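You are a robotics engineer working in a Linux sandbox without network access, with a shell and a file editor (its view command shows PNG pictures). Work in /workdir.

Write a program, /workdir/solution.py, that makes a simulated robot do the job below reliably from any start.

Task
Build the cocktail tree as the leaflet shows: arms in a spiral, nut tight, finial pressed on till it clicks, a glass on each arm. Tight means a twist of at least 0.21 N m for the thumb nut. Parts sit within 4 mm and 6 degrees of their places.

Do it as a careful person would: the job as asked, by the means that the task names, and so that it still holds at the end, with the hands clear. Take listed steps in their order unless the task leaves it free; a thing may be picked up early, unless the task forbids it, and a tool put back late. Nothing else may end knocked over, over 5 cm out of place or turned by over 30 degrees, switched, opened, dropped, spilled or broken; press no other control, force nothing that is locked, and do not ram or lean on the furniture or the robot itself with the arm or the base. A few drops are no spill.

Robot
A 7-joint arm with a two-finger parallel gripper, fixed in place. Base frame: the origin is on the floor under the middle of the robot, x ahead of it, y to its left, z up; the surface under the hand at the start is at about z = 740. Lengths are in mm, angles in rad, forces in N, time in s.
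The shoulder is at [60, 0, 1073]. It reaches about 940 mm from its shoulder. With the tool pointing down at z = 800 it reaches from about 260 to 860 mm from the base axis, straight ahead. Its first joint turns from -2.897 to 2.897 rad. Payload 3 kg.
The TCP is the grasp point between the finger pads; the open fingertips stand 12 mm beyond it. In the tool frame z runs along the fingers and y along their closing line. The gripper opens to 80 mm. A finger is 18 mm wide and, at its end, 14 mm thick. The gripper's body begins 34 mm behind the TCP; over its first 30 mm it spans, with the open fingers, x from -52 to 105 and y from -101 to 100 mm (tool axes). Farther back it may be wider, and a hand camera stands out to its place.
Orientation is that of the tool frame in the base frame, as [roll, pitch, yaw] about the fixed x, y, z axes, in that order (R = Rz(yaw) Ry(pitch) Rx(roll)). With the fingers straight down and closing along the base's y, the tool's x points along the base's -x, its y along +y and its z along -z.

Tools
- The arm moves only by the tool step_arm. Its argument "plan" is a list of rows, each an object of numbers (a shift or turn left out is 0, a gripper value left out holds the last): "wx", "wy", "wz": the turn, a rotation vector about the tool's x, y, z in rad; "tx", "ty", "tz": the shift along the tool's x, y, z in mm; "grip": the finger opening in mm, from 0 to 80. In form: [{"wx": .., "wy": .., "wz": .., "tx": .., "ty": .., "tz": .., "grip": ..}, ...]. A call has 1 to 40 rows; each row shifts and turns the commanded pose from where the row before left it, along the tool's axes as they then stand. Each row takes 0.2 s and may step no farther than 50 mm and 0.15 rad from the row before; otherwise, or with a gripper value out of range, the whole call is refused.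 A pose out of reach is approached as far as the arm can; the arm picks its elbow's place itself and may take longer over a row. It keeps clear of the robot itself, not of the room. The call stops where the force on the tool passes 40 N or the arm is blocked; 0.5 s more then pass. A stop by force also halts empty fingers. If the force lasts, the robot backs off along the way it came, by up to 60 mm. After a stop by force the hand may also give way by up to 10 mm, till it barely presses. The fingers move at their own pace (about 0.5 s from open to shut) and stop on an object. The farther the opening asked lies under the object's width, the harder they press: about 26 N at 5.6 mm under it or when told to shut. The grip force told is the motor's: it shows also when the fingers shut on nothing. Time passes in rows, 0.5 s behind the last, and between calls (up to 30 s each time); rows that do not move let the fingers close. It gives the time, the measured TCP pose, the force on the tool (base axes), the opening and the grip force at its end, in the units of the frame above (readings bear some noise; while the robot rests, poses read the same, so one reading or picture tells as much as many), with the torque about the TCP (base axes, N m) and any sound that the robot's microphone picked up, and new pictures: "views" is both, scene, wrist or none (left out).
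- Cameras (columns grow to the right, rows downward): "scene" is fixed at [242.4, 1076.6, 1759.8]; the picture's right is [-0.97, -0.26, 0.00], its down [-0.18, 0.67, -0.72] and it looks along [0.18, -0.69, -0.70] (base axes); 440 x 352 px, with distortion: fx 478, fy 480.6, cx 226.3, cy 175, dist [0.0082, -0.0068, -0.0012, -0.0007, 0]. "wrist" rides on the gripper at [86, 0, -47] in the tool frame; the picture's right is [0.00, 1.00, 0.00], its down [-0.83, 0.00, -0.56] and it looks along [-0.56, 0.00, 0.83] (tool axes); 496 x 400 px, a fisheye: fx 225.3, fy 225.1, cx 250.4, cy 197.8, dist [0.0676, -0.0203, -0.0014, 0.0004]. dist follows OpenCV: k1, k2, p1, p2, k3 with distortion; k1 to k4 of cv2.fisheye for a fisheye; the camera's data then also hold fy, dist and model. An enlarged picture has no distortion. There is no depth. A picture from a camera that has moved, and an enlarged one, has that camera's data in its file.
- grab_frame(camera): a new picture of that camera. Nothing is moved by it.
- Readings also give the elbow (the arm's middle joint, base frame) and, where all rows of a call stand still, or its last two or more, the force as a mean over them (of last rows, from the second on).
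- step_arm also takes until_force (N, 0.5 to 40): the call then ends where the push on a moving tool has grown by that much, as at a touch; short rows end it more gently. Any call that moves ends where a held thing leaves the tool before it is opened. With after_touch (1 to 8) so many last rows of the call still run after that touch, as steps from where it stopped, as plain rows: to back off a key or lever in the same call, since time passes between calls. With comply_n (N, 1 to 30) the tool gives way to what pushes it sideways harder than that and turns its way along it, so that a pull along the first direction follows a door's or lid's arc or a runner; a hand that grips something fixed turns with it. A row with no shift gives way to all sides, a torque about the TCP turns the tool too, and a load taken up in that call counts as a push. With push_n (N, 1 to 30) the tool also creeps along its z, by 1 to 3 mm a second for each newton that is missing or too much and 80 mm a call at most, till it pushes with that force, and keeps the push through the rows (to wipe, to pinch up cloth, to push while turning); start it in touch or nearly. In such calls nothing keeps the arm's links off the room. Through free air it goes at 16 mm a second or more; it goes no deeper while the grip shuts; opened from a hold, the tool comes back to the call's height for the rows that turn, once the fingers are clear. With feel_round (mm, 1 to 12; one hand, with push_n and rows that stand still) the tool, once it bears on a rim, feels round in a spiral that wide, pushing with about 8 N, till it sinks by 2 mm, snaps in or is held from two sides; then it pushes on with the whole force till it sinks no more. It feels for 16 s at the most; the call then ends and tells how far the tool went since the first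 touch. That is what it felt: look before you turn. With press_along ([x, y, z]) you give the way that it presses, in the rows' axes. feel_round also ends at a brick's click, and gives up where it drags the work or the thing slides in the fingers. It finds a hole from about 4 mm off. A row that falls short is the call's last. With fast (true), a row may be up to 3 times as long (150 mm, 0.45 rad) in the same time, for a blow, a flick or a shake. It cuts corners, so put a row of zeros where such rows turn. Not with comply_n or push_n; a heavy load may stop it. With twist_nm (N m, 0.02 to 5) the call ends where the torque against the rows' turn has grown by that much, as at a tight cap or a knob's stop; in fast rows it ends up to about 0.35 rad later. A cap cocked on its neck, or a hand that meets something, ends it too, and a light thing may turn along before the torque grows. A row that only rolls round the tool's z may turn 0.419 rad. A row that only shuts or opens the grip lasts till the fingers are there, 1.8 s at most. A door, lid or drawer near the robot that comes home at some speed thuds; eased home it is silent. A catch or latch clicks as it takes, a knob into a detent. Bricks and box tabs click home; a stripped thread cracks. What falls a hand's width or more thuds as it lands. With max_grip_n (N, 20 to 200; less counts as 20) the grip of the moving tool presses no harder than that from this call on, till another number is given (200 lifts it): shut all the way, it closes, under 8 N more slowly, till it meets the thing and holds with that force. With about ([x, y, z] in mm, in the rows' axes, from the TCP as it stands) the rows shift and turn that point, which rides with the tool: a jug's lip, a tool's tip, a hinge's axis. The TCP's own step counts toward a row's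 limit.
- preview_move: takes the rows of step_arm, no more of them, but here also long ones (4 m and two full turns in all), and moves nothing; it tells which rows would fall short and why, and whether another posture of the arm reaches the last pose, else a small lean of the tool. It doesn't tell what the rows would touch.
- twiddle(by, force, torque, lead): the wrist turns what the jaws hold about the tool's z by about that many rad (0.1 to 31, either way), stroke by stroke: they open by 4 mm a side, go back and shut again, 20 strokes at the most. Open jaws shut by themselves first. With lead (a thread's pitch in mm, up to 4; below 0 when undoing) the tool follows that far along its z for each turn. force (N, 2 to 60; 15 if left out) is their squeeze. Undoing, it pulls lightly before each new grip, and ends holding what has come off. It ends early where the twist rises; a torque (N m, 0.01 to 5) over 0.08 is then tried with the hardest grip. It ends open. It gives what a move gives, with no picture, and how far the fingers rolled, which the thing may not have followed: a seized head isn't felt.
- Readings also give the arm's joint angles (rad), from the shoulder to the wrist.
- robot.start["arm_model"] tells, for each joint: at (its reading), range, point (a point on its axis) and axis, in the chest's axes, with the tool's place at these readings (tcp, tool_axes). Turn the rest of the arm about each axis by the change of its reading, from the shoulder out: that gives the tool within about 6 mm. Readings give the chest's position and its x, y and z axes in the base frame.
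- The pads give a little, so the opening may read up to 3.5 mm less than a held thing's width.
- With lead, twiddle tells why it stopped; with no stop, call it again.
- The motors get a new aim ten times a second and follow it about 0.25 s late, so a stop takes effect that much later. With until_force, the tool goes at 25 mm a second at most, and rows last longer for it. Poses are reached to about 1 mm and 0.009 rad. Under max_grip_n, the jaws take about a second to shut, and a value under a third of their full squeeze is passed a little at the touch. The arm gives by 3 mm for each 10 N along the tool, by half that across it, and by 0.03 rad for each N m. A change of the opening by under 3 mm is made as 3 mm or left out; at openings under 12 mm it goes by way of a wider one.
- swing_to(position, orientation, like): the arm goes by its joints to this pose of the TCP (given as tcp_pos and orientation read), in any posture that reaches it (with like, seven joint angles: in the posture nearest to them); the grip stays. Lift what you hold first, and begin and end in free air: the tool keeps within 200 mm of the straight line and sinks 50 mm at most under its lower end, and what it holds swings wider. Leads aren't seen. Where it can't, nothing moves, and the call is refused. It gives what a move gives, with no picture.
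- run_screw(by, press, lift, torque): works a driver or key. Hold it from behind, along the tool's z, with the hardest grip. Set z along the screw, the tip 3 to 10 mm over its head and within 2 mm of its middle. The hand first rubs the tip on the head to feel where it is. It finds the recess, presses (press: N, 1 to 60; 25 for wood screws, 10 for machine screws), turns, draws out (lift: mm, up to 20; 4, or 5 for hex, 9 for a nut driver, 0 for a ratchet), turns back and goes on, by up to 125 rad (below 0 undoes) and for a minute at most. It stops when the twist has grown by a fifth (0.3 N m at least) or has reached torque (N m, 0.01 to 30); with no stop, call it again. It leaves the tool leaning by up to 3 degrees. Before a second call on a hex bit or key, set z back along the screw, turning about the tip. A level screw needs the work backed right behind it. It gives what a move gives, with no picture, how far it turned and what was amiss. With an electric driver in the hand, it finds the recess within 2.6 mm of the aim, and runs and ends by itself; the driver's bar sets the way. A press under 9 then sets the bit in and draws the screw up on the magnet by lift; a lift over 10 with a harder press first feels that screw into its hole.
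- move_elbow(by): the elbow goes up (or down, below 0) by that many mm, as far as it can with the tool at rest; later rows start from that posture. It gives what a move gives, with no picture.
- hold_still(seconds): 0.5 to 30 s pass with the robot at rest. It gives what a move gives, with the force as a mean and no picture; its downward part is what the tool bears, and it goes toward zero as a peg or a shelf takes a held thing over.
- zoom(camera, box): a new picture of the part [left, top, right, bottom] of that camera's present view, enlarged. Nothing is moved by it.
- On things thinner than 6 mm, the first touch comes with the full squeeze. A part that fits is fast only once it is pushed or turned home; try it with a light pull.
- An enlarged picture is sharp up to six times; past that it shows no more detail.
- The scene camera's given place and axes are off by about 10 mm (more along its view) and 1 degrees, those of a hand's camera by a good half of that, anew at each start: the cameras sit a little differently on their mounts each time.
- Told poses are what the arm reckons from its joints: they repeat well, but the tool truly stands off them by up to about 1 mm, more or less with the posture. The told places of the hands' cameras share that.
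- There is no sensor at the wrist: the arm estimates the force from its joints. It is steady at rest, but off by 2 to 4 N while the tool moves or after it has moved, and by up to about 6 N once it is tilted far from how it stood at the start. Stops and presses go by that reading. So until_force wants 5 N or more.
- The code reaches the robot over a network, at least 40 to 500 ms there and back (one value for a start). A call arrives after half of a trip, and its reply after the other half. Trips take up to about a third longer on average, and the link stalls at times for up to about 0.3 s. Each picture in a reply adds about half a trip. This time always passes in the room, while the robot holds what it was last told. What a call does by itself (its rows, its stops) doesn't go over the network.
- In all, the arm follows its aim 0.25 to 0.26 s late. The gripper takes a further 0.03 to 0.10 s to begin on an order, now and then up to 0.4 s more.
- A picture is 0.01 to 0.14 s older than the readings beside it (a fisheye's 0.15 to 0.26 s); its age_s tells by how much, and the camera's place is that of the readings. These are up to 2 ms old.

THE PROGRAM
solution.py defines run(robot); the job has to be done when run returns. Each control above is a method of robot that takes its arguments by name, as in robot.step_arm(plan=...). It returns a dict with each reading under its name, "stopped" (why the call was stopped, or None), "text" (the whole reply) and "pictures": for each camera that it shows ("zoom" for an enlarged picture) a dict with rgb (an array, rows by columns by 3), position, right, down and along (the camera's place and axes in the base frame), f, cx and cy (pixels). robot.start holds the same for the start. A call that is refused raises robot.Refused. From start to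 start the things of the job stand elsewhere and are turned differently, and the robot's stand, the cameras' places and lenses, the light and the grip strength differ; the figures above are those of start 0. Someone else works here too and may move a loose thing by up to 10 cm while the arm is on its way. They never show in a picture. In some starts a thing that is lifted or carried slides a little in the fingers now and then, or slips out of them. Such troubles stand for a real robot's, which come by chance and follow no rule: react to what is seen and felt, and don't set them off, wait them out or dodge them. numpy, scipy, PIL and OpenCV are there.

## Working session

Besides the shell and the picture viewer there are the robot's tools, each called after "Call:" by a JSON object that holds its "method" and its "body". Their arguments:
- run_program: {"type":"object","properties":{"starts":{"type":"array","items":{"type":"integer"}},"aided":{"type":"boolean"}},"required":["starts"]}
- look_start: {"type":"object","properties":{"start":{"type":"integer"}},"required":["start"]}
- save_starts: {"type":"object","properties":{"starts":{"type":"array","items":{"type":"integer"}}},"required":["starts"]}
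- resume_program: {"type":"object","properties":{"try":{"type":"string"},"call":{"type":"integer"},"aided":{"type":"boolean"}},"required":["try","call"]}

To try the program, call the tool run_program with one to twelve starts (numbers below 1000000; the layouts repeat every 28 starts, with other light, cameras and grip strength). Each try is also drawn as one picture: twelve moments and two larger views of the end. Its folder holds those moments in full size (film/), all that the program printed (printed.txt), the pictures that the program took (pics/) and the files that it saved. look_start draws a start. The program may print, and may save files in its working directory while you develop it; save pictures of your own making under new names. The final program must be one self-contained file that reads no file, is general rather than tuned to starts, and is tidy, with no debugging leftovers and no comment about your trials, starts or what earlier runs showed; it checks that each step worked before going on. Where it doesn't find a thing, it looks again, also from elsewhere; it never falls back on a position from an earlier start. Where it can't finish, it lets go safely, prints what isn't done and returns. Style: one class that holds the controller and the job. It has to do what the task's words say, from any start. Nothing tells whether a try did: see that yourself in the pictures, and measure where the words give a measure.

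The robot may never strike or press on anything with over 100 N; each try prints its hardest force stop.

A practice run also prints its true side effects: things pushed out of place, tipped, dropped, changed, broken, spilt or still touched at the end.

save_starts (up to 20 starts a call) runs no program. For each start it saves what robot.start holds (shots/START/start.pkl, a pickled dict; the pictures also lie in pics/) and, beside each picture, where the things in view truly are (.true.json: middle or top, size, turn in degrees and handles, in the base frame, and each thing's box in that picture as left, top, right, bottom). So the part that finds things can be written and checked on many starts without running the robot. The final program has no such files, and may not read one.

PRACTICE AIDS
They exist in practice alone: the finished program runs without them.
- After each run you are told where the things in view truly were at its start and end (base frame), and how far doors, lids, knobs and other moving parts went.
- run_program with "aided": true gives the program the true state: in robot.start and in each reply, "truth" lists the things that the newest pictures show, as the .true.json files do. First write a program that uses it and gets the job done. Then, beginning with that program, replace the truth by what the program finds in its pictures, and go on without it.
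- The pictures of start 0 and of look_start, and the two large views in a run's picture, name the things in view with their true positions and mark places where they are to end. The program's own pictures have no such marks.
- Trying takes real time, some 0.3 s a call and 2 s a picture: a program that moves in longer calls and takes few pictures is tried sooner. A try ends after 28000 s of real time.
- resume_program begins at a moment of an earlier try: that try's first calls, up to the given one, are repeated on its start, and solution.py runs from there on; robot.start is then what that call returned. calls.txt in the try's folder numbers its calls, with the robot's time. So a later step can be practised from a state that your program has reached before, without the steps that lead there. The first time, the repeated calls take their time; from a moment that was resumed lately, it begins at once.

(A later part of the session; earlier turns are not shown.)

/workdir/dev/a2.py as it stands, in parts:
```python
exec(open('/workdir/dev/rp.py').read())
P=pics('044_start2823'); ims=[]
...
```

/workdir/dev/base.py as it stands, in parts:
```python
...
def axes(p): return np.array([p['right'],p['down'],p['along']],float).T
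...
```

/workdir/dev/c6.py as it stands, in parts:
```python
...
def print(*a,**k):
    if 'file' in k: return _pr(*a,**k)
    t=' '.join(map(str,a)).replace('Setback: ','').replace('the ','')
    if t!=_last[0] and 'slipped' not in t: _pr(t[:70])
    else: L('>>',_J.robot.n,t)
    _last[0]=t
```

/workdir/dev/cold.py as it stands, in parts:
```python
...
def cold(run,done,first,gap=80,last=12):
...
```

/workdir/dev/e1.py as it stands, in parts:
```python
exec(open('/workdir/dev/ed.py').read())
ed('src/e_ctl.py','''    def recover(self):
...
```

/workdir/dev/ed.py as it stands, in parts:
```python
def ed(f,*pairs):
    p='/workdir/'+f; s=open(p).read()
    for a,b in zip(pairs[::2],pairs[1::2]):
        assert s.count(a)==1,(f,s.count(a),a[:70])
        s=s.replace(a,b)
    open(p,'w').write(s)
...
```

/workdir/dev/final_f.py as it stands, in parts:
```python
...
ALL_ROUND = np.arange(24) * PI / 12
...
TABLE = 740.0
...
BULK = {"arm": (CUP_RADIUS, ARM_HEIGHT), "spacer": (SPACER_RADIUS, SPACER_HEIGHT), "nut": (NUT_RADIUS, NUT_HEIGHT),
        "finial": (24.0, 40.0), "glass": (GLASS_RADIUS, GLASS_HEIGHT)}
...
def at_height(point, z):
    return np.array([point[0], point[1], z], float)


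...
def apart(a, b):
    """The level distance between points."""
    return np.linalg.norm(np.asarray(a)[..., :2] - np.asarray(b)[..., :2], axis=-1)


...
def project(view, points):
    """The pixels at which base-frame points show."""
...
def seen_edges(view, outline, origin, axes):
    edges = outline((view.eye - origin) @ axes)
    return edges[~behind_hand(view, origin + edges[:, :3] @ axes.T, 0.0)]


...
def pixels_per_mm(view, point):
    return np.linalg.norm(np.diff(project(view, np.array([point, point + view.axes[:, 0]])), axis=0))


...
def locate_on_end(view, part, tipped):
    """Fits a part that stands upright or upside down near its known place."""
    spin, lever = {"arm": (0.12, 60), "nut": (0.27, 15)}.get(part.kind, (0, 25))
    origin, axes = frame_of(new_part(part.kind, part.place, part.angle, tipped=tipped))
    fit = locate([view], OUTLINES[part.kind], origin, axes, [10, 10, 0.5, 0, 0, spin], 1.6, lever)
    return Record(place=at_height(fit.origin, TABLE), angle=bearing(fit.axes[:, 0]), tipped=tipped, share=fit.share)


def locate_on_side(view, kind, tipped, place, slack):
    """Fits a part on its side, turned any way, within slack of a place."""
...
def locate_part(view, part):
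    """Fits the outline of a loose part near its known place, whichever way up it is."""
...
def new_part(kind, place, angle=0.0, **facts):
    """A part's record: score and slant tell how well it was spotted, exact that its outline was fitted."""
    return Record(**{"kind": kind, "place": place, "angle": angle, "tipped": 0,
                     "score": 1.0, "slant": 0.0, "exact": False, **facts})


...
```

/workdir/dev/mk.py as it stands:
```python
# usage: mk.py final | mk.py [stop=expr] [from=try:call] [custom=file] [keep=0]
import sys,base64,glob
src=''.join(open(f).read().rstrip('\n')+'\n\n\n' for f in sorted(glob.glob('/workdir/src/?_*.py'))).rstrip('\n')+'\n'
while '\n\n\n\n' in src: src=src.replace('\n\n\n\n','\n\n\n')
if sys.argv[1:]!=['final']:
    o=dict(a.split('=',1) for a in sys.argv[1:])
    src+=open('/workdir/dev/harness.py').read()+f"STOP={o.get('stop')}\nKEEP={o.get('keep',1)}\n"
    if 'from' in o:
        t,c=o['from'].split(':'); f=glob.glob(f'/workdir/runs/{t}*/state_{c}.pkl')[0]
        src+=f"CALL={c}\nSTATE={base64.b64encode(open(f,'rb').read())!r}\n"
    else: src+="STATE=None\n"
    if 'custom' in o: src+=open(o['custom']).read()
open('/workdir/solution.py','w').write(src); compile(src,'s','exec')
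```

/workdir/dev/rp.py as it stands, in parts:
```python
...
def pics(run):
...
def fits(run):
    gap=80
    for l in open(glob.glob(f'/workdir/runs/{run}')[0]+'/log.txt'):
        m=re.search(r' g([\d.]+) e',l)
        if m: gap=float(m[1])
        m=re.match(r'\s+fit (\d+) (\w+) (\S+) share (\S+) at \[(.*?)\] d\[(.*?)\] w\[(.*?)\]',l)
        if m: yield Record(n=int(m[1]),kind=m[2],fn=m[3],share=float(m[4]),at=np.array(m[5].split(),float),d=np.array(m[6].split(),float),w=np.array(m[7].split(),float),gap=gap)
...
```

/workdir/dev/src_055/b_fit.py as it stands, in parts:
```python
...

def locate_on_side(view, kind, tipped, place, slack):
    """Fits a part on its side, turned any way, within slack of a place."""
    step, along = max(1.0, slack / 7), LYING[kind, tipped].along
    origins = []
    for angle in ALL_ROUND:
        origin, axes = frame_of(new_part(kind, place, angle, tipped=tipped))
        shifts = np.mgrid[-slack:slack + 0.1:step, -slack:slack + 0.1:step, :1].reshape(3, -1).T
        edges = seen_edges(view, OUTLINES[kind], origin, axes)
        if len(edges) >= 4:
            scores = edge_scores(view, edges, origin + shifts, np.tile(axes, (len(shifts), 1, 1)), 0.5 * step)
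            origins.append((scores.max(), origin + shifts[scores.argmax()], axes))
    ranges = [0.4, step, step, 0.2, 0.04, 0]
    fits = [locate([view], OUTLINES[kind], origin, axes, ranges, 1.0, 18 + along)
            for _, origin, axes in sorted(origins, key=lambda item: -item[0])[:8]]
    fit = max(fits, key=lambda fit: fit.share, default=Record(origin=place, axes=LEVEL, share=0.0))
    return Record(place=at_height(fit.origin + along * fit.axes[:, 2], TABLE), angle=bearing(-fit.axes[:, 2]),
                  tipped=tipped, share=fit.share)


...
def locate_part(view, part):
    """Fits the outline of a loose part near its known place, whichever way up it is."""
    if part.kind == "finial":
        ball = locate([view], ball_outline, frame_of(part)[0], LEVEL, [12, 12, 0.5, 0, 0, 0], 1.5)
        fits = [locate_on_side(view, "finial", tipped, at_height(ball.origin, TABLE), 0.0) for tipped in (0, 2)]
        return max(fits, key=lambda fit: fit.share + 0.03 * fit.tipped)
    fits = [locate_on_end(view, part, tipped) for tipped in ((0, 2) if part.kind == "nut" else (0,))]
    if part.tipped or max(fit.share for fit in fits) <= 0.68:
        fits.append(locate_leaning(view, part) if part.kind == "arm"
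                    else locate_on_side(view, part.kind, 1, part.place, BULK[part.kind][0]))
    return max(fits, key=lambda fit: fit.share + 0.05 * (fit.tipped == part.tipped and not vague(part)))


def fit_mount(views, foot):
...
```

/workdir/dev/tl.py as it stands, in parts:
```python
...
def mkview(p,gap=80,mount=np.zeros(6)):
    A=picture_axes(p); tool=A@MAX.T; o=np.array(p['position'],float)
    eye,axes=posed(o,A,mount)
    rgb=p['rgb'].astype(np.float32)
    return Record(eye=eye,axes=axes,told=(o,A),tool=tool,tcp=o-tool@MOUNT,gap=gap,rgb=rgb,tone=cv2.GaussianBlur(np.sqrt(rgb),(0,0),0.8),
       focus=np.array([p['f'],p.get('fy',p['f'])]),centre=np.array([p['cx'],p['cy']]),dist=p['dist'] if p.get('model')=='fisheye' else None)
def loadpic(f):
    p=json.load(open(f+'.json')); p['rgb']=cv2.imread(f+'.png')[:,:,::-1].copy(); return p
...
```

View /workdir/v/m.png

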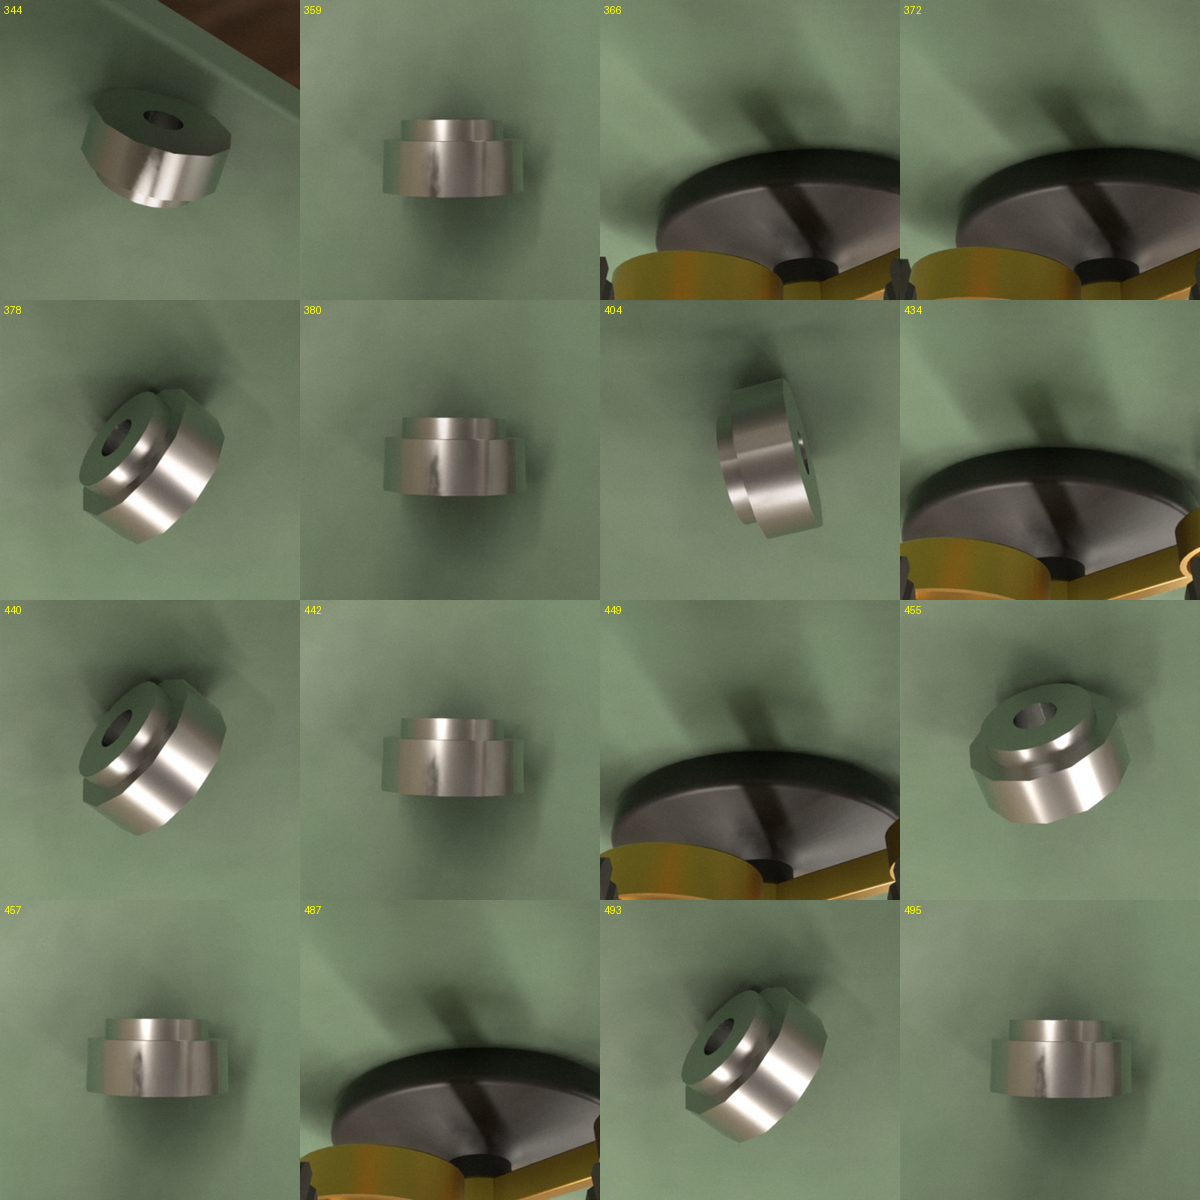

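```bash
cd /workdir && sed -n '1,45p;80,97p;137,274p' src/b_fit.py; cat dev/rp.py | cut -c1-220
```

```text
# ---------------------------------------------------------------- outlines
# An outline gives the edges of a part that an eye sees, as rows of a point and
# the edge's direction there. All is in the part's frame: z up from its foot.

def ring(radius, z, x=0.0, count=48):
    angle = np.arange(count) * 2 * PI / count
    return np.hstack([radius * heading(angle) + [x, 0, z], heading(angle + PI / 2)])


def line(a, b, count):
    a, b = np.array(a, float), np.array(b, float)
    points = a + (b - a) * ((np.arange(count) + 0.5) / count)[:, None]
    return np.hstack([points, np.tile((b - a) / np.linalg.norm(b - a), (count, 1))])


def polygon(radius, z, sides, first, count):
    corners = radius * heading(first + np.arange(sides + 1) * 2 * PI / sides) + z * UP
    return np.vstack([line(a, b, count) for a, b in zip(corners, corners[1:])])


def facing(edges, eye):
    """For the points of a ring or polygon, whether the wall there faces the eye."""
    return np.sum(np.cross(edges[:, 3:], UP) * (eye - edges[:, :3]), axis=1) > 0


def flanks(profile, eye, count, x=0.0):
    """The two side silhouettes of a turned shape, given as (radius, z) pairs."""
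    eye = eye - [x, 0, 0]
    edges = [np.zeros((0, 6))]
    for (r0, z0), (r1, z1) in zip(profile, profile[1:]):
        cosine = (r0 + (r1 - r0) / (z1 - z0) * (eye[2] - z0)) / max(np.hypot(eye[0], eye[1]), 1e-6)
        if abs(cosine) < 0.95:
            for side in (-1, 1):
                out = heading(bearing(eye) + side * np.arccos(cosine))
                edges.append(line(r0 * out + [x, 0, z0], r1 * out + [x, 0, z1], count))
    return np.vstack(edges)


def drum(radius, height, eye, x=0.0, count=40):
    """The outer edges, a little rounded, of an upright cylinder."""
    top, bottom = ring(radius, height - 0.25, x, count), ring(radius, 0.25, x, count)
    return np.vstack([top[facing(top, eye) | (eye[2] > height)], bottom[facing(bottom, eye) | (eye[2] < 0)],
                      flanks([(radius, 0), (radius, height)], eye, 4, x)])


def spacer_outline(eye):
    bores = [ring(SPACER_BORE, SPACER_HEIGHT - 0.3, count=20)] * int(eye[2] > 2 * SPACER_HEIGHT)
    return np.vstack([drum(SPACER_RADIUS, SPACER_HEIGHT, eye), *bores])


def nut_outline(eye):
    """The boss under the nut shows only to an eye that is aside of the axis, and not far above."""
    top, bottom = (polygon(NUT_RADIUS, z, 12, PI / 12, 4) for z in (NUT_HEIGHT, BOSS_HEIGHT))
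    rise = np.arctan2(eye[2] - NUT_HEIGHT / 2, np.hypot(eye[0], eye[1]))
    boss, root = ring(BOSS_RADIUS, 0.0, count=30), ring(BOSS_RADIUS, BOSS_HEIGHT, count=30)
    shoulders = [flanks([(radius, low), (radius, high)], eye, count) for radius, low, high, count in (
        (NUT_RADIUS - 0.2, BOSS_HEIGHT, NUT_HEIGHT, 8), (BOSS_RADIUS, 0, BOSS_HEIGHT, 3))]
    return np.vstack([top[facing(top, eye) | (rise > 0.1)], bottom[facing(bottom, eye) | (rise < -0.1)],
                      *[ring(NUT_BORE, NUT_HEIGHT * (rise > 0), count=20)] * int(abs(rise) > 0.25),
                      boss[facing(boss, eye) & (-1.35 < rise < 0.6)], root[facing(root, eye) & (-1.35 < rise < -0.25)],
                      *shoulders * int(abs(rise) < 0.5)])


def posed(origin, axes, change):
    """A pose shifted along and turned about its own axes by six numbers, or by rows of six."""
    change = np.asarray(change, float)
    return origin + change[..., :3] @ axes.T, axes @ turn(change[..., 3:])


def mounted(view, mount):
    """The view with the camera off its told place by the six numbers of mount."""
    eye, axes = posed(*view.told, mount)
    return Record(**{**vars(view), "eye": eye, "axes": axes})


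def seen_edges(view, outline, origin, axes):
    edges = outline((view.eye - origin) @ axes)
    return edges[~behind_hand(view, origin + edges[:, :3] @ axes.T, 0.0)]


def edge_pixels(view, edges, origin, axes):
    """Pixels and normals in the picture of edges at a pose, or at a stack of poses."""
    axes = np.swapaxes(axes, -1, -2)
    points = origin[..., None, :] + edges[:, :3] @ axes
    pixels = project(view, points)
    along = project(view, points + 0.1 * edges[:, 3:] @ axes) - pixels
    along /= np.linalg.norm(along, axis=-1, keepdims=True) + 1e-9
    return pixels, along[..., ::-1] * [1, -1]


def pixels_per_mm(view, point):
    return np.linalg.norm(np.diff(project(view, np.array([point, point + view.axes[:, 0]])), axis=0))


def edge_scores(view, edges, origins, axes, blur):
    """How well the edges lie on contrast at each of many poses, from 0 to 1."""
    sigma = np.clip(blur * pixels_per_mm(view, origins[0] + axes[0] @ edges[:, :3].mean(0)), 1.0, 40.0)
    tone = cv2.GaussianBlur(view.tone, (0, 0), sigma)
    pixels, normals = edge_pixels(view, edges, origins, axes)
    steps = [sample(cv2.Sobel(tone, cv2.CV_32F, *order) * (sigma / 3), pixels) for order in ((1, 0), (0, 1))]
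    across = np.linalg.norm(steps[0] * normals[..., :1] + steps[1] * normals[..., 1:], axis=-1)
    along = np.linalg.norm(steps[0] * normals[..., 1:] - steps[1] * normals[..., :1], axis=-1)
    return np.nan_to_num((across - along).clip(0) / (across + 0.8)).mean(-1)


def nearest_contrast(view, pixels, normals, reach):
    """Along each normal, the offset in pixels and the strength of the likeliest edge."""
    steps = np.arange(-np.ceil(reach) - 2, np.ceil(reach) + 3)
    tone = sample(view.tone, pixels[:, None] + steps[:, None] * normals[:, None])
    slope = np.nan_to_num(np.linalg.norm(tone[:, 2:] - tone[:, :-2], axis=-1))
    left, middle, right = slope[:, :-2], slope[:, 1:-1], slope[:, 2:]
    merit = np.sqrt(middle) * ((middle >= left) & (middle > right)) * np.exp(-0.5 * (steps[2:-2] / reach) ** 2)
    rows, best = np.arange(len(pixels)), merit.argmax(1)
    left, middle, right = left[rows, best], middle[rows, best], right[rows, best]
    shift = 0.5 * (right - left) / np.maximum(2 * middle - left - right, 1e-6)
    return steps[2:-2][best] + shift.clip(-0.5, 0.5), middle * (merit[rows, best] > 0)


def fit_edges(scene, start, spread, reaches):
    """Fits numbers so that outlines lie on edges in pictures.

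    scene(numbers) lists (view, outline, origin, axes). The numbers are expected within
    spread of 0, and edges are sought within each of the reaches in turn. Gives the
    numbers and, for each item of the scene, the share of its outline that was found.
    """
    numbers, spread = np.array(start, float), np.array(spread, float)
    for reach in reaches:
        items = scene(numbers)
        nudged = [scene(numbers + 1e-3 * row) for row in np.diag(spread)]
        slopes, misses, weights, scales = [], [], [], []
        for i, (view, outline, origin, axes) in enumerate(items):
            edges = seen_edges(view, outline, origin, axes)
            if len(edges) < 4:
                return numbers, np.zeros(len(items))
            scale = pixels_per_mm(view, origin + axes @ edges[:, :3].mean(0))
            pixels, normals = edge_pixels(view, edges, origin, axes)
            offset, strength = nearest_contrast(view, pixels, normals, np.clip(reach * scale, 2.0, 100.0))
            moved = [project(n[i][0], n[i][2] + edges[:, :3] @ n[i][3].T) - pixels for n in nudged]
            slopes.append(np.column_stack([np.sum(m * normals, axis=1) for m in moved]) * 1e3 / scale)
            misses.append(offset / scale)
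            weights.append(strength ** 2 / (strength ** 2 + 0.09))
            scales.append(np.full(len(edges), max(reach / 3, 0.6 / scale)))
        bounds = np.cumsum([len(m) for m in misses])[:-1]
        slopes, misses, weights, scales = map(np.concatenate, (slopes, misses, weights, scales))
        step = np.zeros(len(numbers))
        for width in (3, 2, 1, 1):
            weight = weights / (1 + ((misses - slopes @ step) / (width * scales)) ** 2) / (3 * scales) ** 2
            normal = slopes.T @ (slopes * weight[:, None]) + np.eye(len(numbers))
            step = np.linalg.solve(normal, slopes.T @ (weight * misses) - numbers / spread)
        numbers = numbers + step * spread
    found = weights * (np.abs(misses - slopes @ step) < 2 * scales)
    return numbers, np.array([part.mean() for part in np.split(found, bounds)])


def locate(views, outline, origin, axes, ranges, step=1.0, lever=25.0):
    """Finds a part near a pose: a grid search, then a fit.

    ranges tells how far the part may be shifted along and turned about its own axes; those
    below a step are only fitted. Gives its origin, its axes and the share of edges found.
    """
    ranges = np.array(ranges, float)
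    counts = np.floor(ranges / np.repeat([step, step / lever], 3)).astype(int)
    grid = np.stack(np.meshgrid(*[np.linspace(-r, r, 2 * n + 1) if n else [0.0]
                                  for r, n in zip(ranges, counts)], indexing="ij"), axis=-1).reshape(-1, 6)
    scores = np.zeros(len(grid))
    for view in views:
        edges = seen_edges(view, outline, origin, axes)
        if len(edges) < 4:
            return Record(origin=origin, axes=axes, share=0.0)
        scores += edge_scores(view, edges, *posed(origin, axes, grid), 0.5 * step)
    fits = []
    for _ in range(3):
        start = grid[scores.argmax()]
        change, shares = fit_edges(lambda c: [(v, outline, *posed(origin, axes, c)) for v in views], start,
                                   np.maximum(ranges, 1e-5), [1.2 * step, 0.8 * step, 0.6, 0.45, 0.45])
        fits.append((shares.mean(), change))
        scores[np.abs((grid - start) * np.repeat([1, lever], 3)).max(1) < 1.6 * step] = -1
        if scores.max() <= 0:
            break
    share, change = max(fits, key=lambda fit: fit[0])
    origin, axes = posed(origin, axes, change)
    return Record(origin=origin, axes=axes, share=share)


def frame_of(part):
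    """The origin and axes of a part's outline; one that lies has its foot towards its angle."""
    lying = LYING.get((part.kind, part.tipped))
    if lying is None:
        return part.place, turn(part.angle * UP)
    axes = turn(part.angle * UP) @ turn([0, -lying.tip, 0])
    return part.place + lying.height * UP - lying.along * axes[:, 2], axes


def locate_on_end(view, part, tipped):
    """Fits a part that stands upright or upside down near its known place."""
    spin, lever = {"arm": (0.12, 60), "nut": (0.27, 15)}.get(part.kind, (0, 25))
    origin, axes = frame_of(new_part(part.kind, part.place, part.angle, tipped=tipped))
    fit = locate([view], OUTLINES[part.kind], origin, axes, [10, 10, 0.5, 0, 0, spin], 1.6, lever)
    return Record(place=at_height(fit.origin, TABLE), angle=bearing(fit.axes[:, 0]), tipped=tipped, share=fit.share)


# replay helpers: pictures of a run by call number
exec(open('/workdir/dev/tl.py').read())
import re
def pics(run):
    d=glob.glob(f'/workdir/runs/{run}')[0]; calls=[l.split() for l in open(d+'/calls.txt')]
    out={}
    for name,kind in(('zoom','zoom'),('grab_frame','wrist')):
        ns=[int(c[0]) for c in calls if c[-1]==name]
        fs=sorted(f[:-5] for f in glob.glob(d+f'/pics/*_{kind}.json') if not f.endswith('true.json') and not os.path.basename(f).startswith('000'))
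        if len(ns)!=len(fs): print('mismatch',run,name,len(ns),len(fs))
        out.update(zip(ns,fs))
    return out
def fits(run):
    gap=80
    for l in open(glob.glob(f'/workdir/runs/{run}')[0]+'/log.txt'):
        m=re.search(r' g([\d.]+) e',l)
        if m: gap=float(m[1])
        m=re.match(r'\s+fit (\d+) (\w+) (\S+) share (\S+) at \[(.*?)\] d\[(.*?)\] w\[(.*?)\]',l)
        if m: yield Record(n=int(m[1]),kind=m[2],fn=m[3],share=float(m[4]),at=np.array(m[5].split(),float),d=np.array(m[6].split(),float),w=np.array(m[7].split(),float),gap=gap)
def mount_of(run): return pickle.load(open(sorted(glob.glob(f'/workdir/runs/{run}/state_*.pkl'),key=lambda f:int(f.split('_')[-1][:-4]))[-1],'rb'))['mount']
def gaps_of(run):
    out={}
    for l in open(f'/workdir/runs/{run}/log.txt'):
        m=re.match(r'(\d+) t.* g([\d.]+) e',l)
        if m: out[int(m[1])]=float(m[2])
    return out
def wides(run):
    P=pics(run); G=gaps_of(run); S=pickle.load(open(sorted(glob.glob(f'/workdir/runs/{run}/state_*.pkl'),key=lambda f:int(f.split('_')[-1][:-4]))[-1],'rb'))
    for n,f in sorted(P.items()):
        if f.endswith('wrist') and n>12:
            yield n,f,mkview(loadpic(f),G[max(k for k in G if k<n)],S['mount']),S
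```

```bash
cd /workdir && cat > dev/t23.py <<'EOF'
exec(open('/workdir/dev/cold.py').read())
np.set_printoptions(suppress=True,precision=2,linewidth=200)
run='060_start2868'; j,P,W=cold(run,11,150); print(j.foot,j.mount)
V=lambda n: mkview(loadpic(f'/workdir/runs/{run}/pics/{n}_zoom'),50,j.mount)
def centre(v):
    a=v.axes@np.r_[(np.array(v.rgb.shape[1::-1])/2-v.centre)/v.focus,1]
    return at_height(v.eye+a*(TABLE+10-v.eye[2])/a[2],TABLE)
exact=None
for n in (378,344,359,380,404,440,442,455,457,493,495):
    v=V(n)
    part=exact if n in (359,380,442,457,495) else new_part('nut',centre(v),0.,tipped=1)
    alls=[locate_on_end(v,part,0),locate_on_end(v,part,2),locate_on_side(v,'nut',1,part.place,BULK['nut'][0])]
    f=locate_part(v,part)
    print(n,'pick',f.tipped,round(f.share,2),f.place,round(np.degrees(f.angle),1),'|',[(a.tipped,round(float(a.share),2)) for a in alls],'off',round(float(apart(f.place,part.place)),1))
    if part is not exact and n!=344 and n!=404: exact=new_part('nut',f.place,f.angle,tipped=f.tipped,exact=True)
EOF
time python3 dev/t23.py
```

```text
[ 441.46 -327.45  740.  ] [ 0.12  3.04 -1.24 -0.    0.   -0.01]
378 pick 1 0.78 [520.28 -84.51 740.  ] -132.4 | [(0, 0.37), (2, 0.36), (1, 0.78)] off 0.2
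344 pick 1 0.79 [ 250.65 -180.73  740.  ] -42.9 | [(0, 0.38), (2, 0.32), (1, 0.79)] off 4.5
359 pick 1 0.43 [517.64 -85.56 740.  ] 44.7 | [(0, 0.31), (2, 0.34), (1, 0.43)] off 2.8
380 pick 1 0.62 [517.33 -80.7  740.  ] -132.1 | [(0, 0.3), (2, 0.32), (1, 0.62)] off 4.8
404 pick 1 0.58 [517.26 -82.17 740.  ] -136.6 | [(0, 0.31), (2, 0.33), (1, 0.58)] off 7.3
440 pick 1 0.78 [519.63 -84.24 740.  ] -132.4 | [(0, 0.32), (2, 0.34), (1, 0.78)] off 2.2
442 pick 1 0.59 [517.01 -80.76 740.  ] -131.9 | [(0, 0.33), (2, 0.33), (1, 0.59)] off 4.4
455 pick 1 0.72 [519.97 -84.67 740.  ] -132.5 | [(0, 0.38), (2, 0.37), (1, 0.72)] off 2.5
457 pick 1 0.63 [517.22 -80.5  740.  ] -131.6 | [(0, 0.34), (2, 0.36), (1, 0.63)] off 5.0
493 pick 1 0.79 [520.27 -85.01 740.  ] -132.5 | [(0, 0.38), (2, 0.35), (1, 0.79)] off 0.7
495 pick 1 0.59 [517.22 -80.17 740.  ] -131.7 | [(0, 0.34), (2, 0.35), (1, 0.59)] off 5.7
real	0m25.539s
user	0m24.343s
sys	0m0.697s
```

```bash
cd /workdir && cat > dev/t24.py <<'EOF'
exec(open('/workdir/dev/t23.py').read().split('exact=None')[0])
LAST=[]
_l=locate
def locate(*a,**k):
    r=_l(*a,**k); LAST.append(r); return r
T=[]
for n in (378,359,380,404,455,495):
    v=V(n); LAST.clear(); locate_on_side(v,'nut',1,np.array([520,-84.5,740.]),15.2)
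    r=max(LAST,key=lambda r:r.share); e=seen_edges(v,nut_outline,r.origin,r.axes)
    eye=(v.eye-r.origin)@r.axes
    print(n,round(r.share,2),r.origin,'eye',v.eye,'rise',round(np.arctan2(eye[2]-7,np.hypot(*eye[:2])),2),'px/mm',round(pixels_per_mm(v,r.origin),1),len(e),'sorted',np.sort([x.share for x in LAST])[::-1])
    im=v.rgb.astype(np.uint8); k=450/max(im.shape[:2]); im=cv2.resize(im,None,fx=k,fy=k,interpolation=cv2.INTER_AREA)
    for p in (project(v,r.origin+e[:,:3]@r.axes.T)+.5)*k-.5: cv2.circle(im,(int(p[0]*16),int(p[1]*16)),20,(0,255,255),-1,cv2.LINE_AA,4)
    c=np.zeros((450,450,3),np.uint8); c[:im.shape[0],:im.shape[1]]=im; cv2.putText(c,f'{n} {r.share:.2f}',(4,18),0,.6,(255,255,0),1); T.append(c)
cv2.imwrite('/workdir/v/m.png',np.vstack([np.hstack(T[:3]),np.hstack(T[3:])])[:,:,::-1])
EOF
python3 dev/t24.py
```

```text
[ 441.46 -327.45  740.  ] [ 0.12  3.04 -1.24 -0.    0.   -0.01]
378 0.78 [514.21 -91.15 754.75] eye [439.53 -84.39 872.22] rise -0.38 px/mm 8.6 138 sorted [0.78 0.61 0.42 0.38 0.38 0.38 0.36 0.34]
359 0.59 [511.42 -87.44 754.73] eye [512.66 -90.33 920.06] rise -0.06 px/mm 7.6 77 sorted [0.59 0.4  0.4  0.38 0.38 0.37 0.32 0.29]
380 0.62 [511.29 -87.38 754.72] eye [515.04 -91.92 919.18] rise -0.05 px/mm 7.7 77 sorted [0.62 0.52 0.45 0.43 0.42 0.37 0.34 0.31]
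404 0.58 [512.35 -90.16 754.71] eye [476.81 -19.82 871.33] rise 0.12 px/mm 8.4 104 sorted [0.58 0.51 0.49 0.41 0.34 0.34 0.33 0.33]
455 0.72 [513.9  -91.3  754.61] eye [ 450.43 -123.91  871.64] rise -0.54 px/mm 8.8 122 sorted [0.72 0.71 0.58 0.52 0.44 0.4  0.38 0.35]
495 0.59 [511.27 -86.97 754.7 ] eye [514.52 -91.71 919.08] rise -0.05 px/mm 7.7 77 sorted [0.59 0.48 0.43 0.39 0.37 0.3  0.29 0.28]
```

View /workdir/v/m.png

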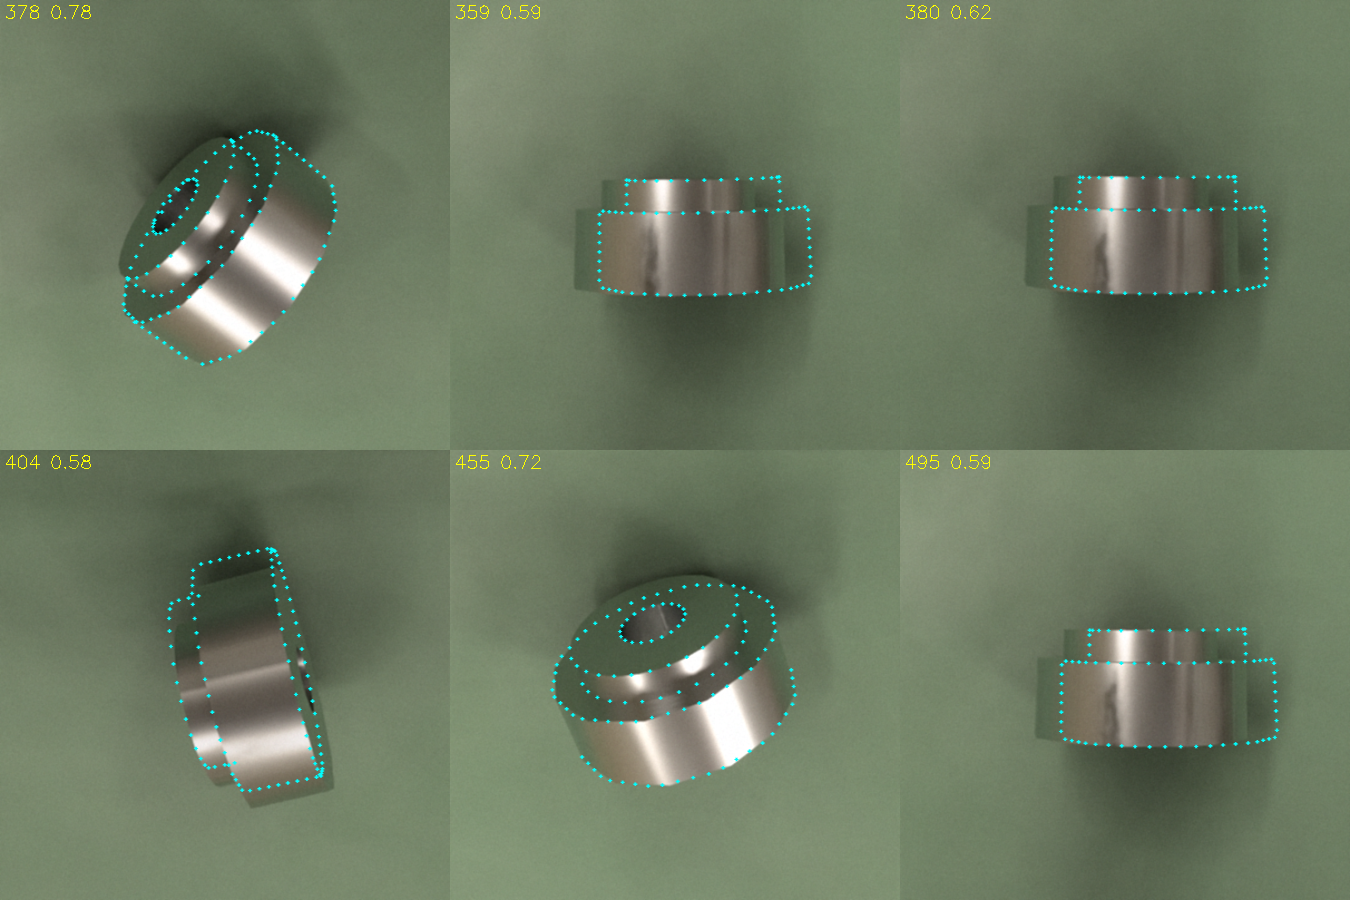

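```bash
cd /workdir && ls -ld --time-style=full-iso runs/060_start28{60,65,71}/film.png runs/055_start28{48,59}/film.png | cut -c30- && cat > dev/t25.py <<'EOF'
exec(open('/workdir/dev/t23.py').read().split('exact=None')[0])
for n in (359,380,442,457,495):
    v=V(n); out=[]
    for place in ([520.28,-84.51],[519.63,-84.24],[519.97,-84.67],[520.27,-85.01]):
        p=np.r_[place,740.]; f=locate_on_side(v,'nut',1,p,0.0); out.append(f'{f.share:.2f}/{apart(f.place,p):.1f}/{np.degrees(f.angle):.0f}')
    print(n,*out)
print('nut moved or absent:')
for n,d in ((380,[8,0]),(380,[0,8]),(380,[-6,6]),(380,[5,5]),(380,[14,-14]),(366,None),(434,None),(449,None)):
    v=V(n); p=centre(v) if d is None else np.r_[np.add([520.28,-84.51],d),740.]
    f=locate_on_side(v,'nut',1,p,0.0); print(n,d,f'{f.share:.2f}/{apart(f.place,p):.1f}')
EOF
python3 dev/t25.py
```

```text
855 1970-01-01 00:00:00.000000000 +0000 runs/055_start2848/film.png
381 1970-01-01 00:00:00.000000000 +0000 runs/055_start2859/film.png
122 1970-01-01 00:00:00.000000000 +0000 runs/060_start2860/film.png
942 1970-01-01 00:00:00.000000000 +0000 runs/060_start2865/film.png
262 1970-01-01 00:00:00.000000000 +0000 runs/060_start2871/film.png
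[ 441.46 -327.45  740.  ] [ 0.12  3.04 -1.24 -0.    0.   -0.01]
359 0.63/1.6/48 0.62/1.3/48 0.59/1.6/48 0.62/1.9/48
380 0.78/1.2/-133 0.58/1.0/48 0.67/1.4/48 0.66/1.8/48
442 0.81/1.3/-133 0.81/1.0/-133 0.66/1.5/47 0.66/1.9/47
457 0.64/1.6/47 0.58/1.3/48 0.66/1.6/47 0.67/2.0/47
495 0.61/1.9/48 0.61/1.5/48 0.61/1.9/48 0.59/2.3/48
nut moved or absent:
380 [8, 0] 0.45/1.9
380 [0, 8] 0.51/1.0
380 [-6, 6] 0.48/3.5
380 [5, 5] 0.40/1.0
380 [14, -14] 0.32/2.5
366 None 0.31/0.5
434 None 0.37/1.4
449 None 0.34/2.8
```

```bash
cd /workdir && cp -r src dev/src_060 && python3 - <<'EOF'
exec(open('dev/ed.py').read())
ed('src/b_fit.py',
'''def locate_on_side(view, kind, tipped, place, slack):
    """Fits a part on its side, turned any way, within slack of a place."""''',
'''def locate_on_side(view, kind, tipped, place, slack, angles=ALL_ROUND):
    """Fits a part on its side, turned about one of the angles, within slack of a place."""''',
'''    origins = []
    for angle in ALL_ROUND:
''','''    origins = []
    for angle in angles:
''',
'''                    else locate_on_side(view, part.kind, 1, part.place, BULK[part.kind][0]))
''','''                    else locate_on_side(view, part.kind, 1, part.place, BULK[part.kind][0]))
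    if part.tipped == 1 and part.exact:
        fits += [locate_on_side(view, part.kind, 1, part.place, slack, [part.angle]) for slack in (0.0, 2.0)]
''')
EOF
cat dev/tl.py | head -5 | cut -c1-200
cat > dev/t25.py <<'EOF'
exec(open('/workdir/dev/t23.py').read().split('exact=None')[0])
for n in (359,380,442,457,495,404):
    v=V(n); out=[]
    for place,a in (([520.28,-84.51],-132.4),([519.63,-84.24],-130),([519.97,-84.67],-135),([520.27,-85.01],-132.5)):
        p=new_part('nut',np.r_[place,740.],np.radians(a),tipped=1,exact=True); f=locate_part(v,p)
        out.append(f'{f.tipped}:{f.share:.2f}/{apart(f.place,p.place):.1f}/{np.degrees(f.angle):.0f}')
    print(n,*out)
print('nut moved or absent:')
for n,d in ((380,[8,0]),(380,[0,8]),(380,[5,5]),(366,None),(434,None),(449,None)):
    v=V(n); p=new_part('nut',centre(v) if d is None else np.r_[np.add([520.28,-84.51],d),740.],np.radians(-132),tipped=1,exact=True)
    f=locate_part(v,p); print(n,d,f'{f.share:.2f}/{apart(f.place,p.place):.1f}')
EOF
python3 dev/t25.py
```

```text
import sys,glob,json,pickle,os
for _f in ('a_geom','b_fit','c_map'): exec(open(f'/workdir/src/{_f}.py').read())
np.set_printoptions(suppress=True,precision=2,linewidth=200)
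MOUNT=np.array([85.8,0,-47.05]); MAX=np.array([[0,1,0],[-.82705,0,-.56213],[-.56213,0,.82705]]).T
def mkview(p,gap=80,mount=np.zeros(6)):
[ 441.46 -327.45  740.  ] [ 0.12  3.04 -1.24 -0.    0.   -0.01]
359 1:0.81/1.5/-133 1:0.81/1.3/-133 1:0.81/1.7/-132 1:0.81/2.0/-133
380 1:0.78/1.3/-133 1:0.80/1.1/-133 1:0.80/1.5/-133 1:0.79/1.8/-133
442 1:0.81/1.3/-133 1:0.81/0.9/-133 1:0.81/1.4/-133 1:0.81/1.8/-133
457 1:0.77/1.5/-133 1:0.80/1.3/-133 1:0.78/1.6/-133 1:0.80/2.0/-133
495 1:0.77/1.7/-133 1:0.79/1.5/-133 1:0.79/1.9/-133 1:0.76/2.2/-133
404 1:0.81/1.1/-133 1:0.81/1.7/-133 1:0.81/1.2/-133 1:0.81/0.8/-133
nut moved or absent:
380 [8, 0] 0.62/11.6
380 [0, 8] 0.63/5.1
380 [5, 5] 0.63/8.1
366 None 0.36/15.1
434 None 0.41/20.1
449 None 0.41/14.8
```

```bash
cd /workdir && python3 - <<'EOF'
exec(open('dev/ed.py').read())
ed('src/b_fit.py','''        fits += [locate_on_side(view, part.kind, 1, part.place, slack, [part.angle]) for slack in (0.0, 2.0)]
''','''        fits.append(locate_on_side(view, part.kind, 1, part.place, 2.0, [part.angle]))
''')
exec(open('/workdir/dev/rp.py').read())
P=pics('060_start2868'); print([(n,f.split('/')[-1]) for n,f in sorted(P.items()) if 335<int(f.split('/')[-1][:3])<380])
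EOF
python3 dev/t25.py | head -7
```

```text
[(300, '339_wrist'), (302, '341_zoom'), (305, '344_zoom'), (317, '357_wrist'), (319, '359_zoom'), (321, '361_wrist'), (323, '363_wrist'), (325, '366_zoom'), (327, '368_wrist'), (329, '370_wrist'), (331, '372_zoom'), (333, '374_wrist'), (335, '376_wrist'), (337, '378_zoom')]
[ 441.46 -327.45  740.  ] [ 0.12  3.04 -1.24 -0.    0.   -0.01]
359 1:0.81/1.5/-133 1:0.81/1.3/-133 1:0.81/1.7/-132 1:0.81/2.0/-133
380 1:0.78/1.3/-133 1:0.80/1.1/-133 1:0.80/1.5/-133 1:0.79/1.8/-133
442 1:0.81/1.3/-133 1:0.80/1.0/-133 1:0.81/1.4/-133 1:0.81/1.8/-133
457 1:0.77/1.5/-133 1:0.80/1.3/-133 1:0.75/1.6/-133 1:0.80/2.0/-133
495 1:0.77/1.7/-133 1:0.79/1.5/-133 1:0.79/1.9/-133 1:0.76/2.2/-133
404 1:0.80/1.2/-133 1:0.81/1.9/-132 1:0.81/1.3/-133 1:0.81/0.9/-133
```

```bash
cd /workdir && python3 dev/mk.py final && python3 dev/lint.py | tail -3 && cp solution.py dev/final_g.py && python3 dev/mkcold2.py 060_start2868:335:11:150:2 && python3 dev/mk.py keep=0 custom=dev/c5.py
```

```text
unused local fit_spacer {'_seat'}
undefined self set()
1867 lines
060_start2868:335:11:150:2 [ 441.46 -327.45  740.  ] fi(188,-423) gl(303,-507) gl(186,-319) gl(220,-527) gl(302,-607) gl(96,-433) gl(132,-653) gl(247,-434) nu(523,-84)
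```

Call:
{"method": "resume_program", "body": {"try": "060_start2868", "call": 335}}

```text
start 2868: the program ran to its end; ended at 896 s after 112 calls; force stops 0; side effects: none; picture: runs/061_start2868/film.png
truly, at the start (base frame, mm): tree arm middle [719.0, -16.0, 746.0], turned -46.0 degrees; banded shooter glass middle [222.0, -526.0, 768.0], turned 45.0 degrees; tree spacer middle [324.0, -207.0, 747.0], turned 59.0 degrees; tree arm middle [644.0, -70.0, 746.0], turned -49.0 degrees; banded shooter glass middle [132.0, -653.0, 768.0], turned 42.0 degrees; tree spacer middle [34.0, -333.0, 747.0], turned 113.0 degrees; tree arm middle [465.0, -185.0, 746.0], turned -1.0 degrees; banded shooter glass middle [98.0, -433.0, 768.0], turned 60.0 degrees; tree spacer middle [224.0, -601.0, 747.0], turned 38.0 degrees; tree arm middle [833.0, -30.0, 746.0], turned -80.0 degrees; banded shooter glass middle [303.0, -507.0, 768.0], turned -115.0 degrees; tree spacer middle [277.0, -411.0, 747.0], turned 2.0 degrees; tree arm middle [809.0, -233.0, 746.0], turned -15.0 degrees; banded shooter glass middle [303.0, -608.0, 768.0], turned -121.0 degrees; tree spacer middle [93.0, -522.0, 747.0], turned -167.0 degrees; tree arm middle [616.0, -252.0, 746.0], turned -32.0 degrees
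truly, at the end (base frame, mm): tree arm middle [486.0, -352.0, 854.0], turned -30.0 degrees; banded shooter glass middle [248.0, -433.0, 768.0], turned 43.0 degrees; tree spacer middle [442.0, -327.0, 789.0], turned 42.0 degrees; tree arm middle [442.0, -377.0, 828.0], turned -90.0 degrees; banded shooter glass middle [132.0, -653.0, 768.0], turned 42.0 degrees; tree spacer middle [442.0, -327.0, 893.0], turned 176.0 degrees; tree arm middle [398.0, -302.0, 776.0], turned 150.0 degrees; banded shooter glass middle [98.0, -433.0, 768.0], turned 60.0 degrees; tree spacer middle [443.0, -327.0, 841.0], turned 135.0 degrees; tree arm middle [442.0, -276.0, 906.0], turned 90.0 degrees; banded shooter glass middle [303.0, -507.0, 768.0], turned -115.0 degrees; tree spacer middle [442.0, -327.0, 815.0], turned 78.0 degrees; tree arm middle [486.0, -302.0, 880.0], turned 29.0 degrees; banded shooter glass middle [303.0, -608.0, 768.0], turned -121.0 degrees; tree spacer middle [442.0, -326.0, 867.0], turned 105.0 degrees; tree arm middle [398.0, -352.0, 802.0], turned -150.0 degrees
388 DONE ('nut', 5)
419 Setback: the finial sits badly in the fingers.
444 DONE ('finial', 5)
```

```bash
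cd /workdir && cp dev/final_g.py solution.py && d=$(ls -d runs/*_start2868 | tail -1) && echo $d && grep -E '^(==|>>|TWIST)|fit .* nut |heard' $d/log.txt | cut -c1-170 | tail -50
```

```text
runs/061_start2868
== 335 do_step ('nut', 5) 38:40
   fit 339 nut locate_on_end share 0.35 at [521.76 -79.14 739.98] d[-1.07  5.05 -0.02] w[0.  0.  3.8]
   fit 339 nut locate_on_end share 0.39 at [527.89 -82.6  753.96] d[-5.06  1.6   0.04] w[-0.  -0.   4.3]
   fit 339 nut locate_on_side share 0.60 at [526.65 -77.99 754.8 ] d[0.1  0.15 0.37] w[2.6 0.3 0. ]
   fit 339 nut locate_on_side share 0.78 at [514.49 -91.31 754.86] d[ 0.16  0.67 -0.38] w[ 2.5 -0.1 -0. ]
   fit 341 nut locate_on_end share 0.34 at [518.73 -77.91 739.99] d[-3.74 -5.92 -0.01] w[ 0.  -0.  -2.6]
   fit 341 nut locate_on_side share 0.41 at [521.54 -75.99 754.69] d[-0.01 -0.68  0.48] w[2.6 0.1 0. ]
   fit 341 nut locate_on_side share 0.45 at [534.68 -87.85 754.7 ] d[-0.    1.58 -0.16] w[ 3.4 -1.1 -0. ]
   fit 341 nut locate_on_side share 0.61 at [511.21 -86.7  754.74] d[ 0.04  2.49 -0.59] w[ 3.  -0.2  0. ]
   fit 341 nut locate_on_side share 0.81 at [513.93 -89.2  754.69] d[-0.01  0.25  0.37] w[-0.2 -0.3 -0. ]
   fit 353 nut locate_on_end share 0.97 at [518.42 -82.32 740.46] d[-2.09 -0.78  0.46] w[ 0.   0.  21.8]
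   fit 361 nut look_in_hand share 0.88 at [ 442.51 -327.6   968.24] d[-0.02 -0.37  0.64] w[ 0.1  0.  -0. ]
   fit 367 nut find_on_tree share 0.91 at [ 441.98 -327.41  918.54] d[ 0.13 -0.54  2.54] w[ 0.  -0.  11.2]
TWIST 0.51
   fit 388 nut find_on_tree share 0.96 at [ 441.71 -327.2   911.1 ] d[ 0.33 -0.26 -4.9 ] w[ 0.  -0.  -8.5]
>> 388 DONE ('nut', 5)
== 388 do_step ('finial', 5) 47:38
>> 419 Setback: the finial sits badly in the fingers.
441 t888 lower_to<sink<fit_finial p[440.2, -328.4, 953.0] F[0.3, 0.3, 0.9] Mz0.15 g30.0 e-14 q[-0.   1.  -2.1] stopped in row 3: the force on the tool changed by as much 
>> 444 DONE ('finial', 5)
== 444 recover () 49:26
== 446 withdraw () 49:28
```

```bash
cd /workdir && python3 dev/mk.py final && cmp solution.py dev/final_g.py && echo "clean build g in place" && diff dev/final_f.py solution.py
```

```text
clean build g in place
464,465c464,465
< def locate_on_side(view, kind, tipped, place, slack):
<     """Fits a part on its side, turned any way, within slack of a place."""
---
> def locate_on_side(view, kind, tipped, place, slack, angles=ALL_ROUND):
>     """Fits a part on its side, turned about one of the angles, within slack of a place."""
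468c468
<     for angle in ALL_ROUND:
---
>     for angle in angles:
500a501,502
>     if part.tipped == 1 and part.exact:
>         fits.append(locate_on_side(view, part.kind, 1, part.place, 2.0, [part.angle]))
```

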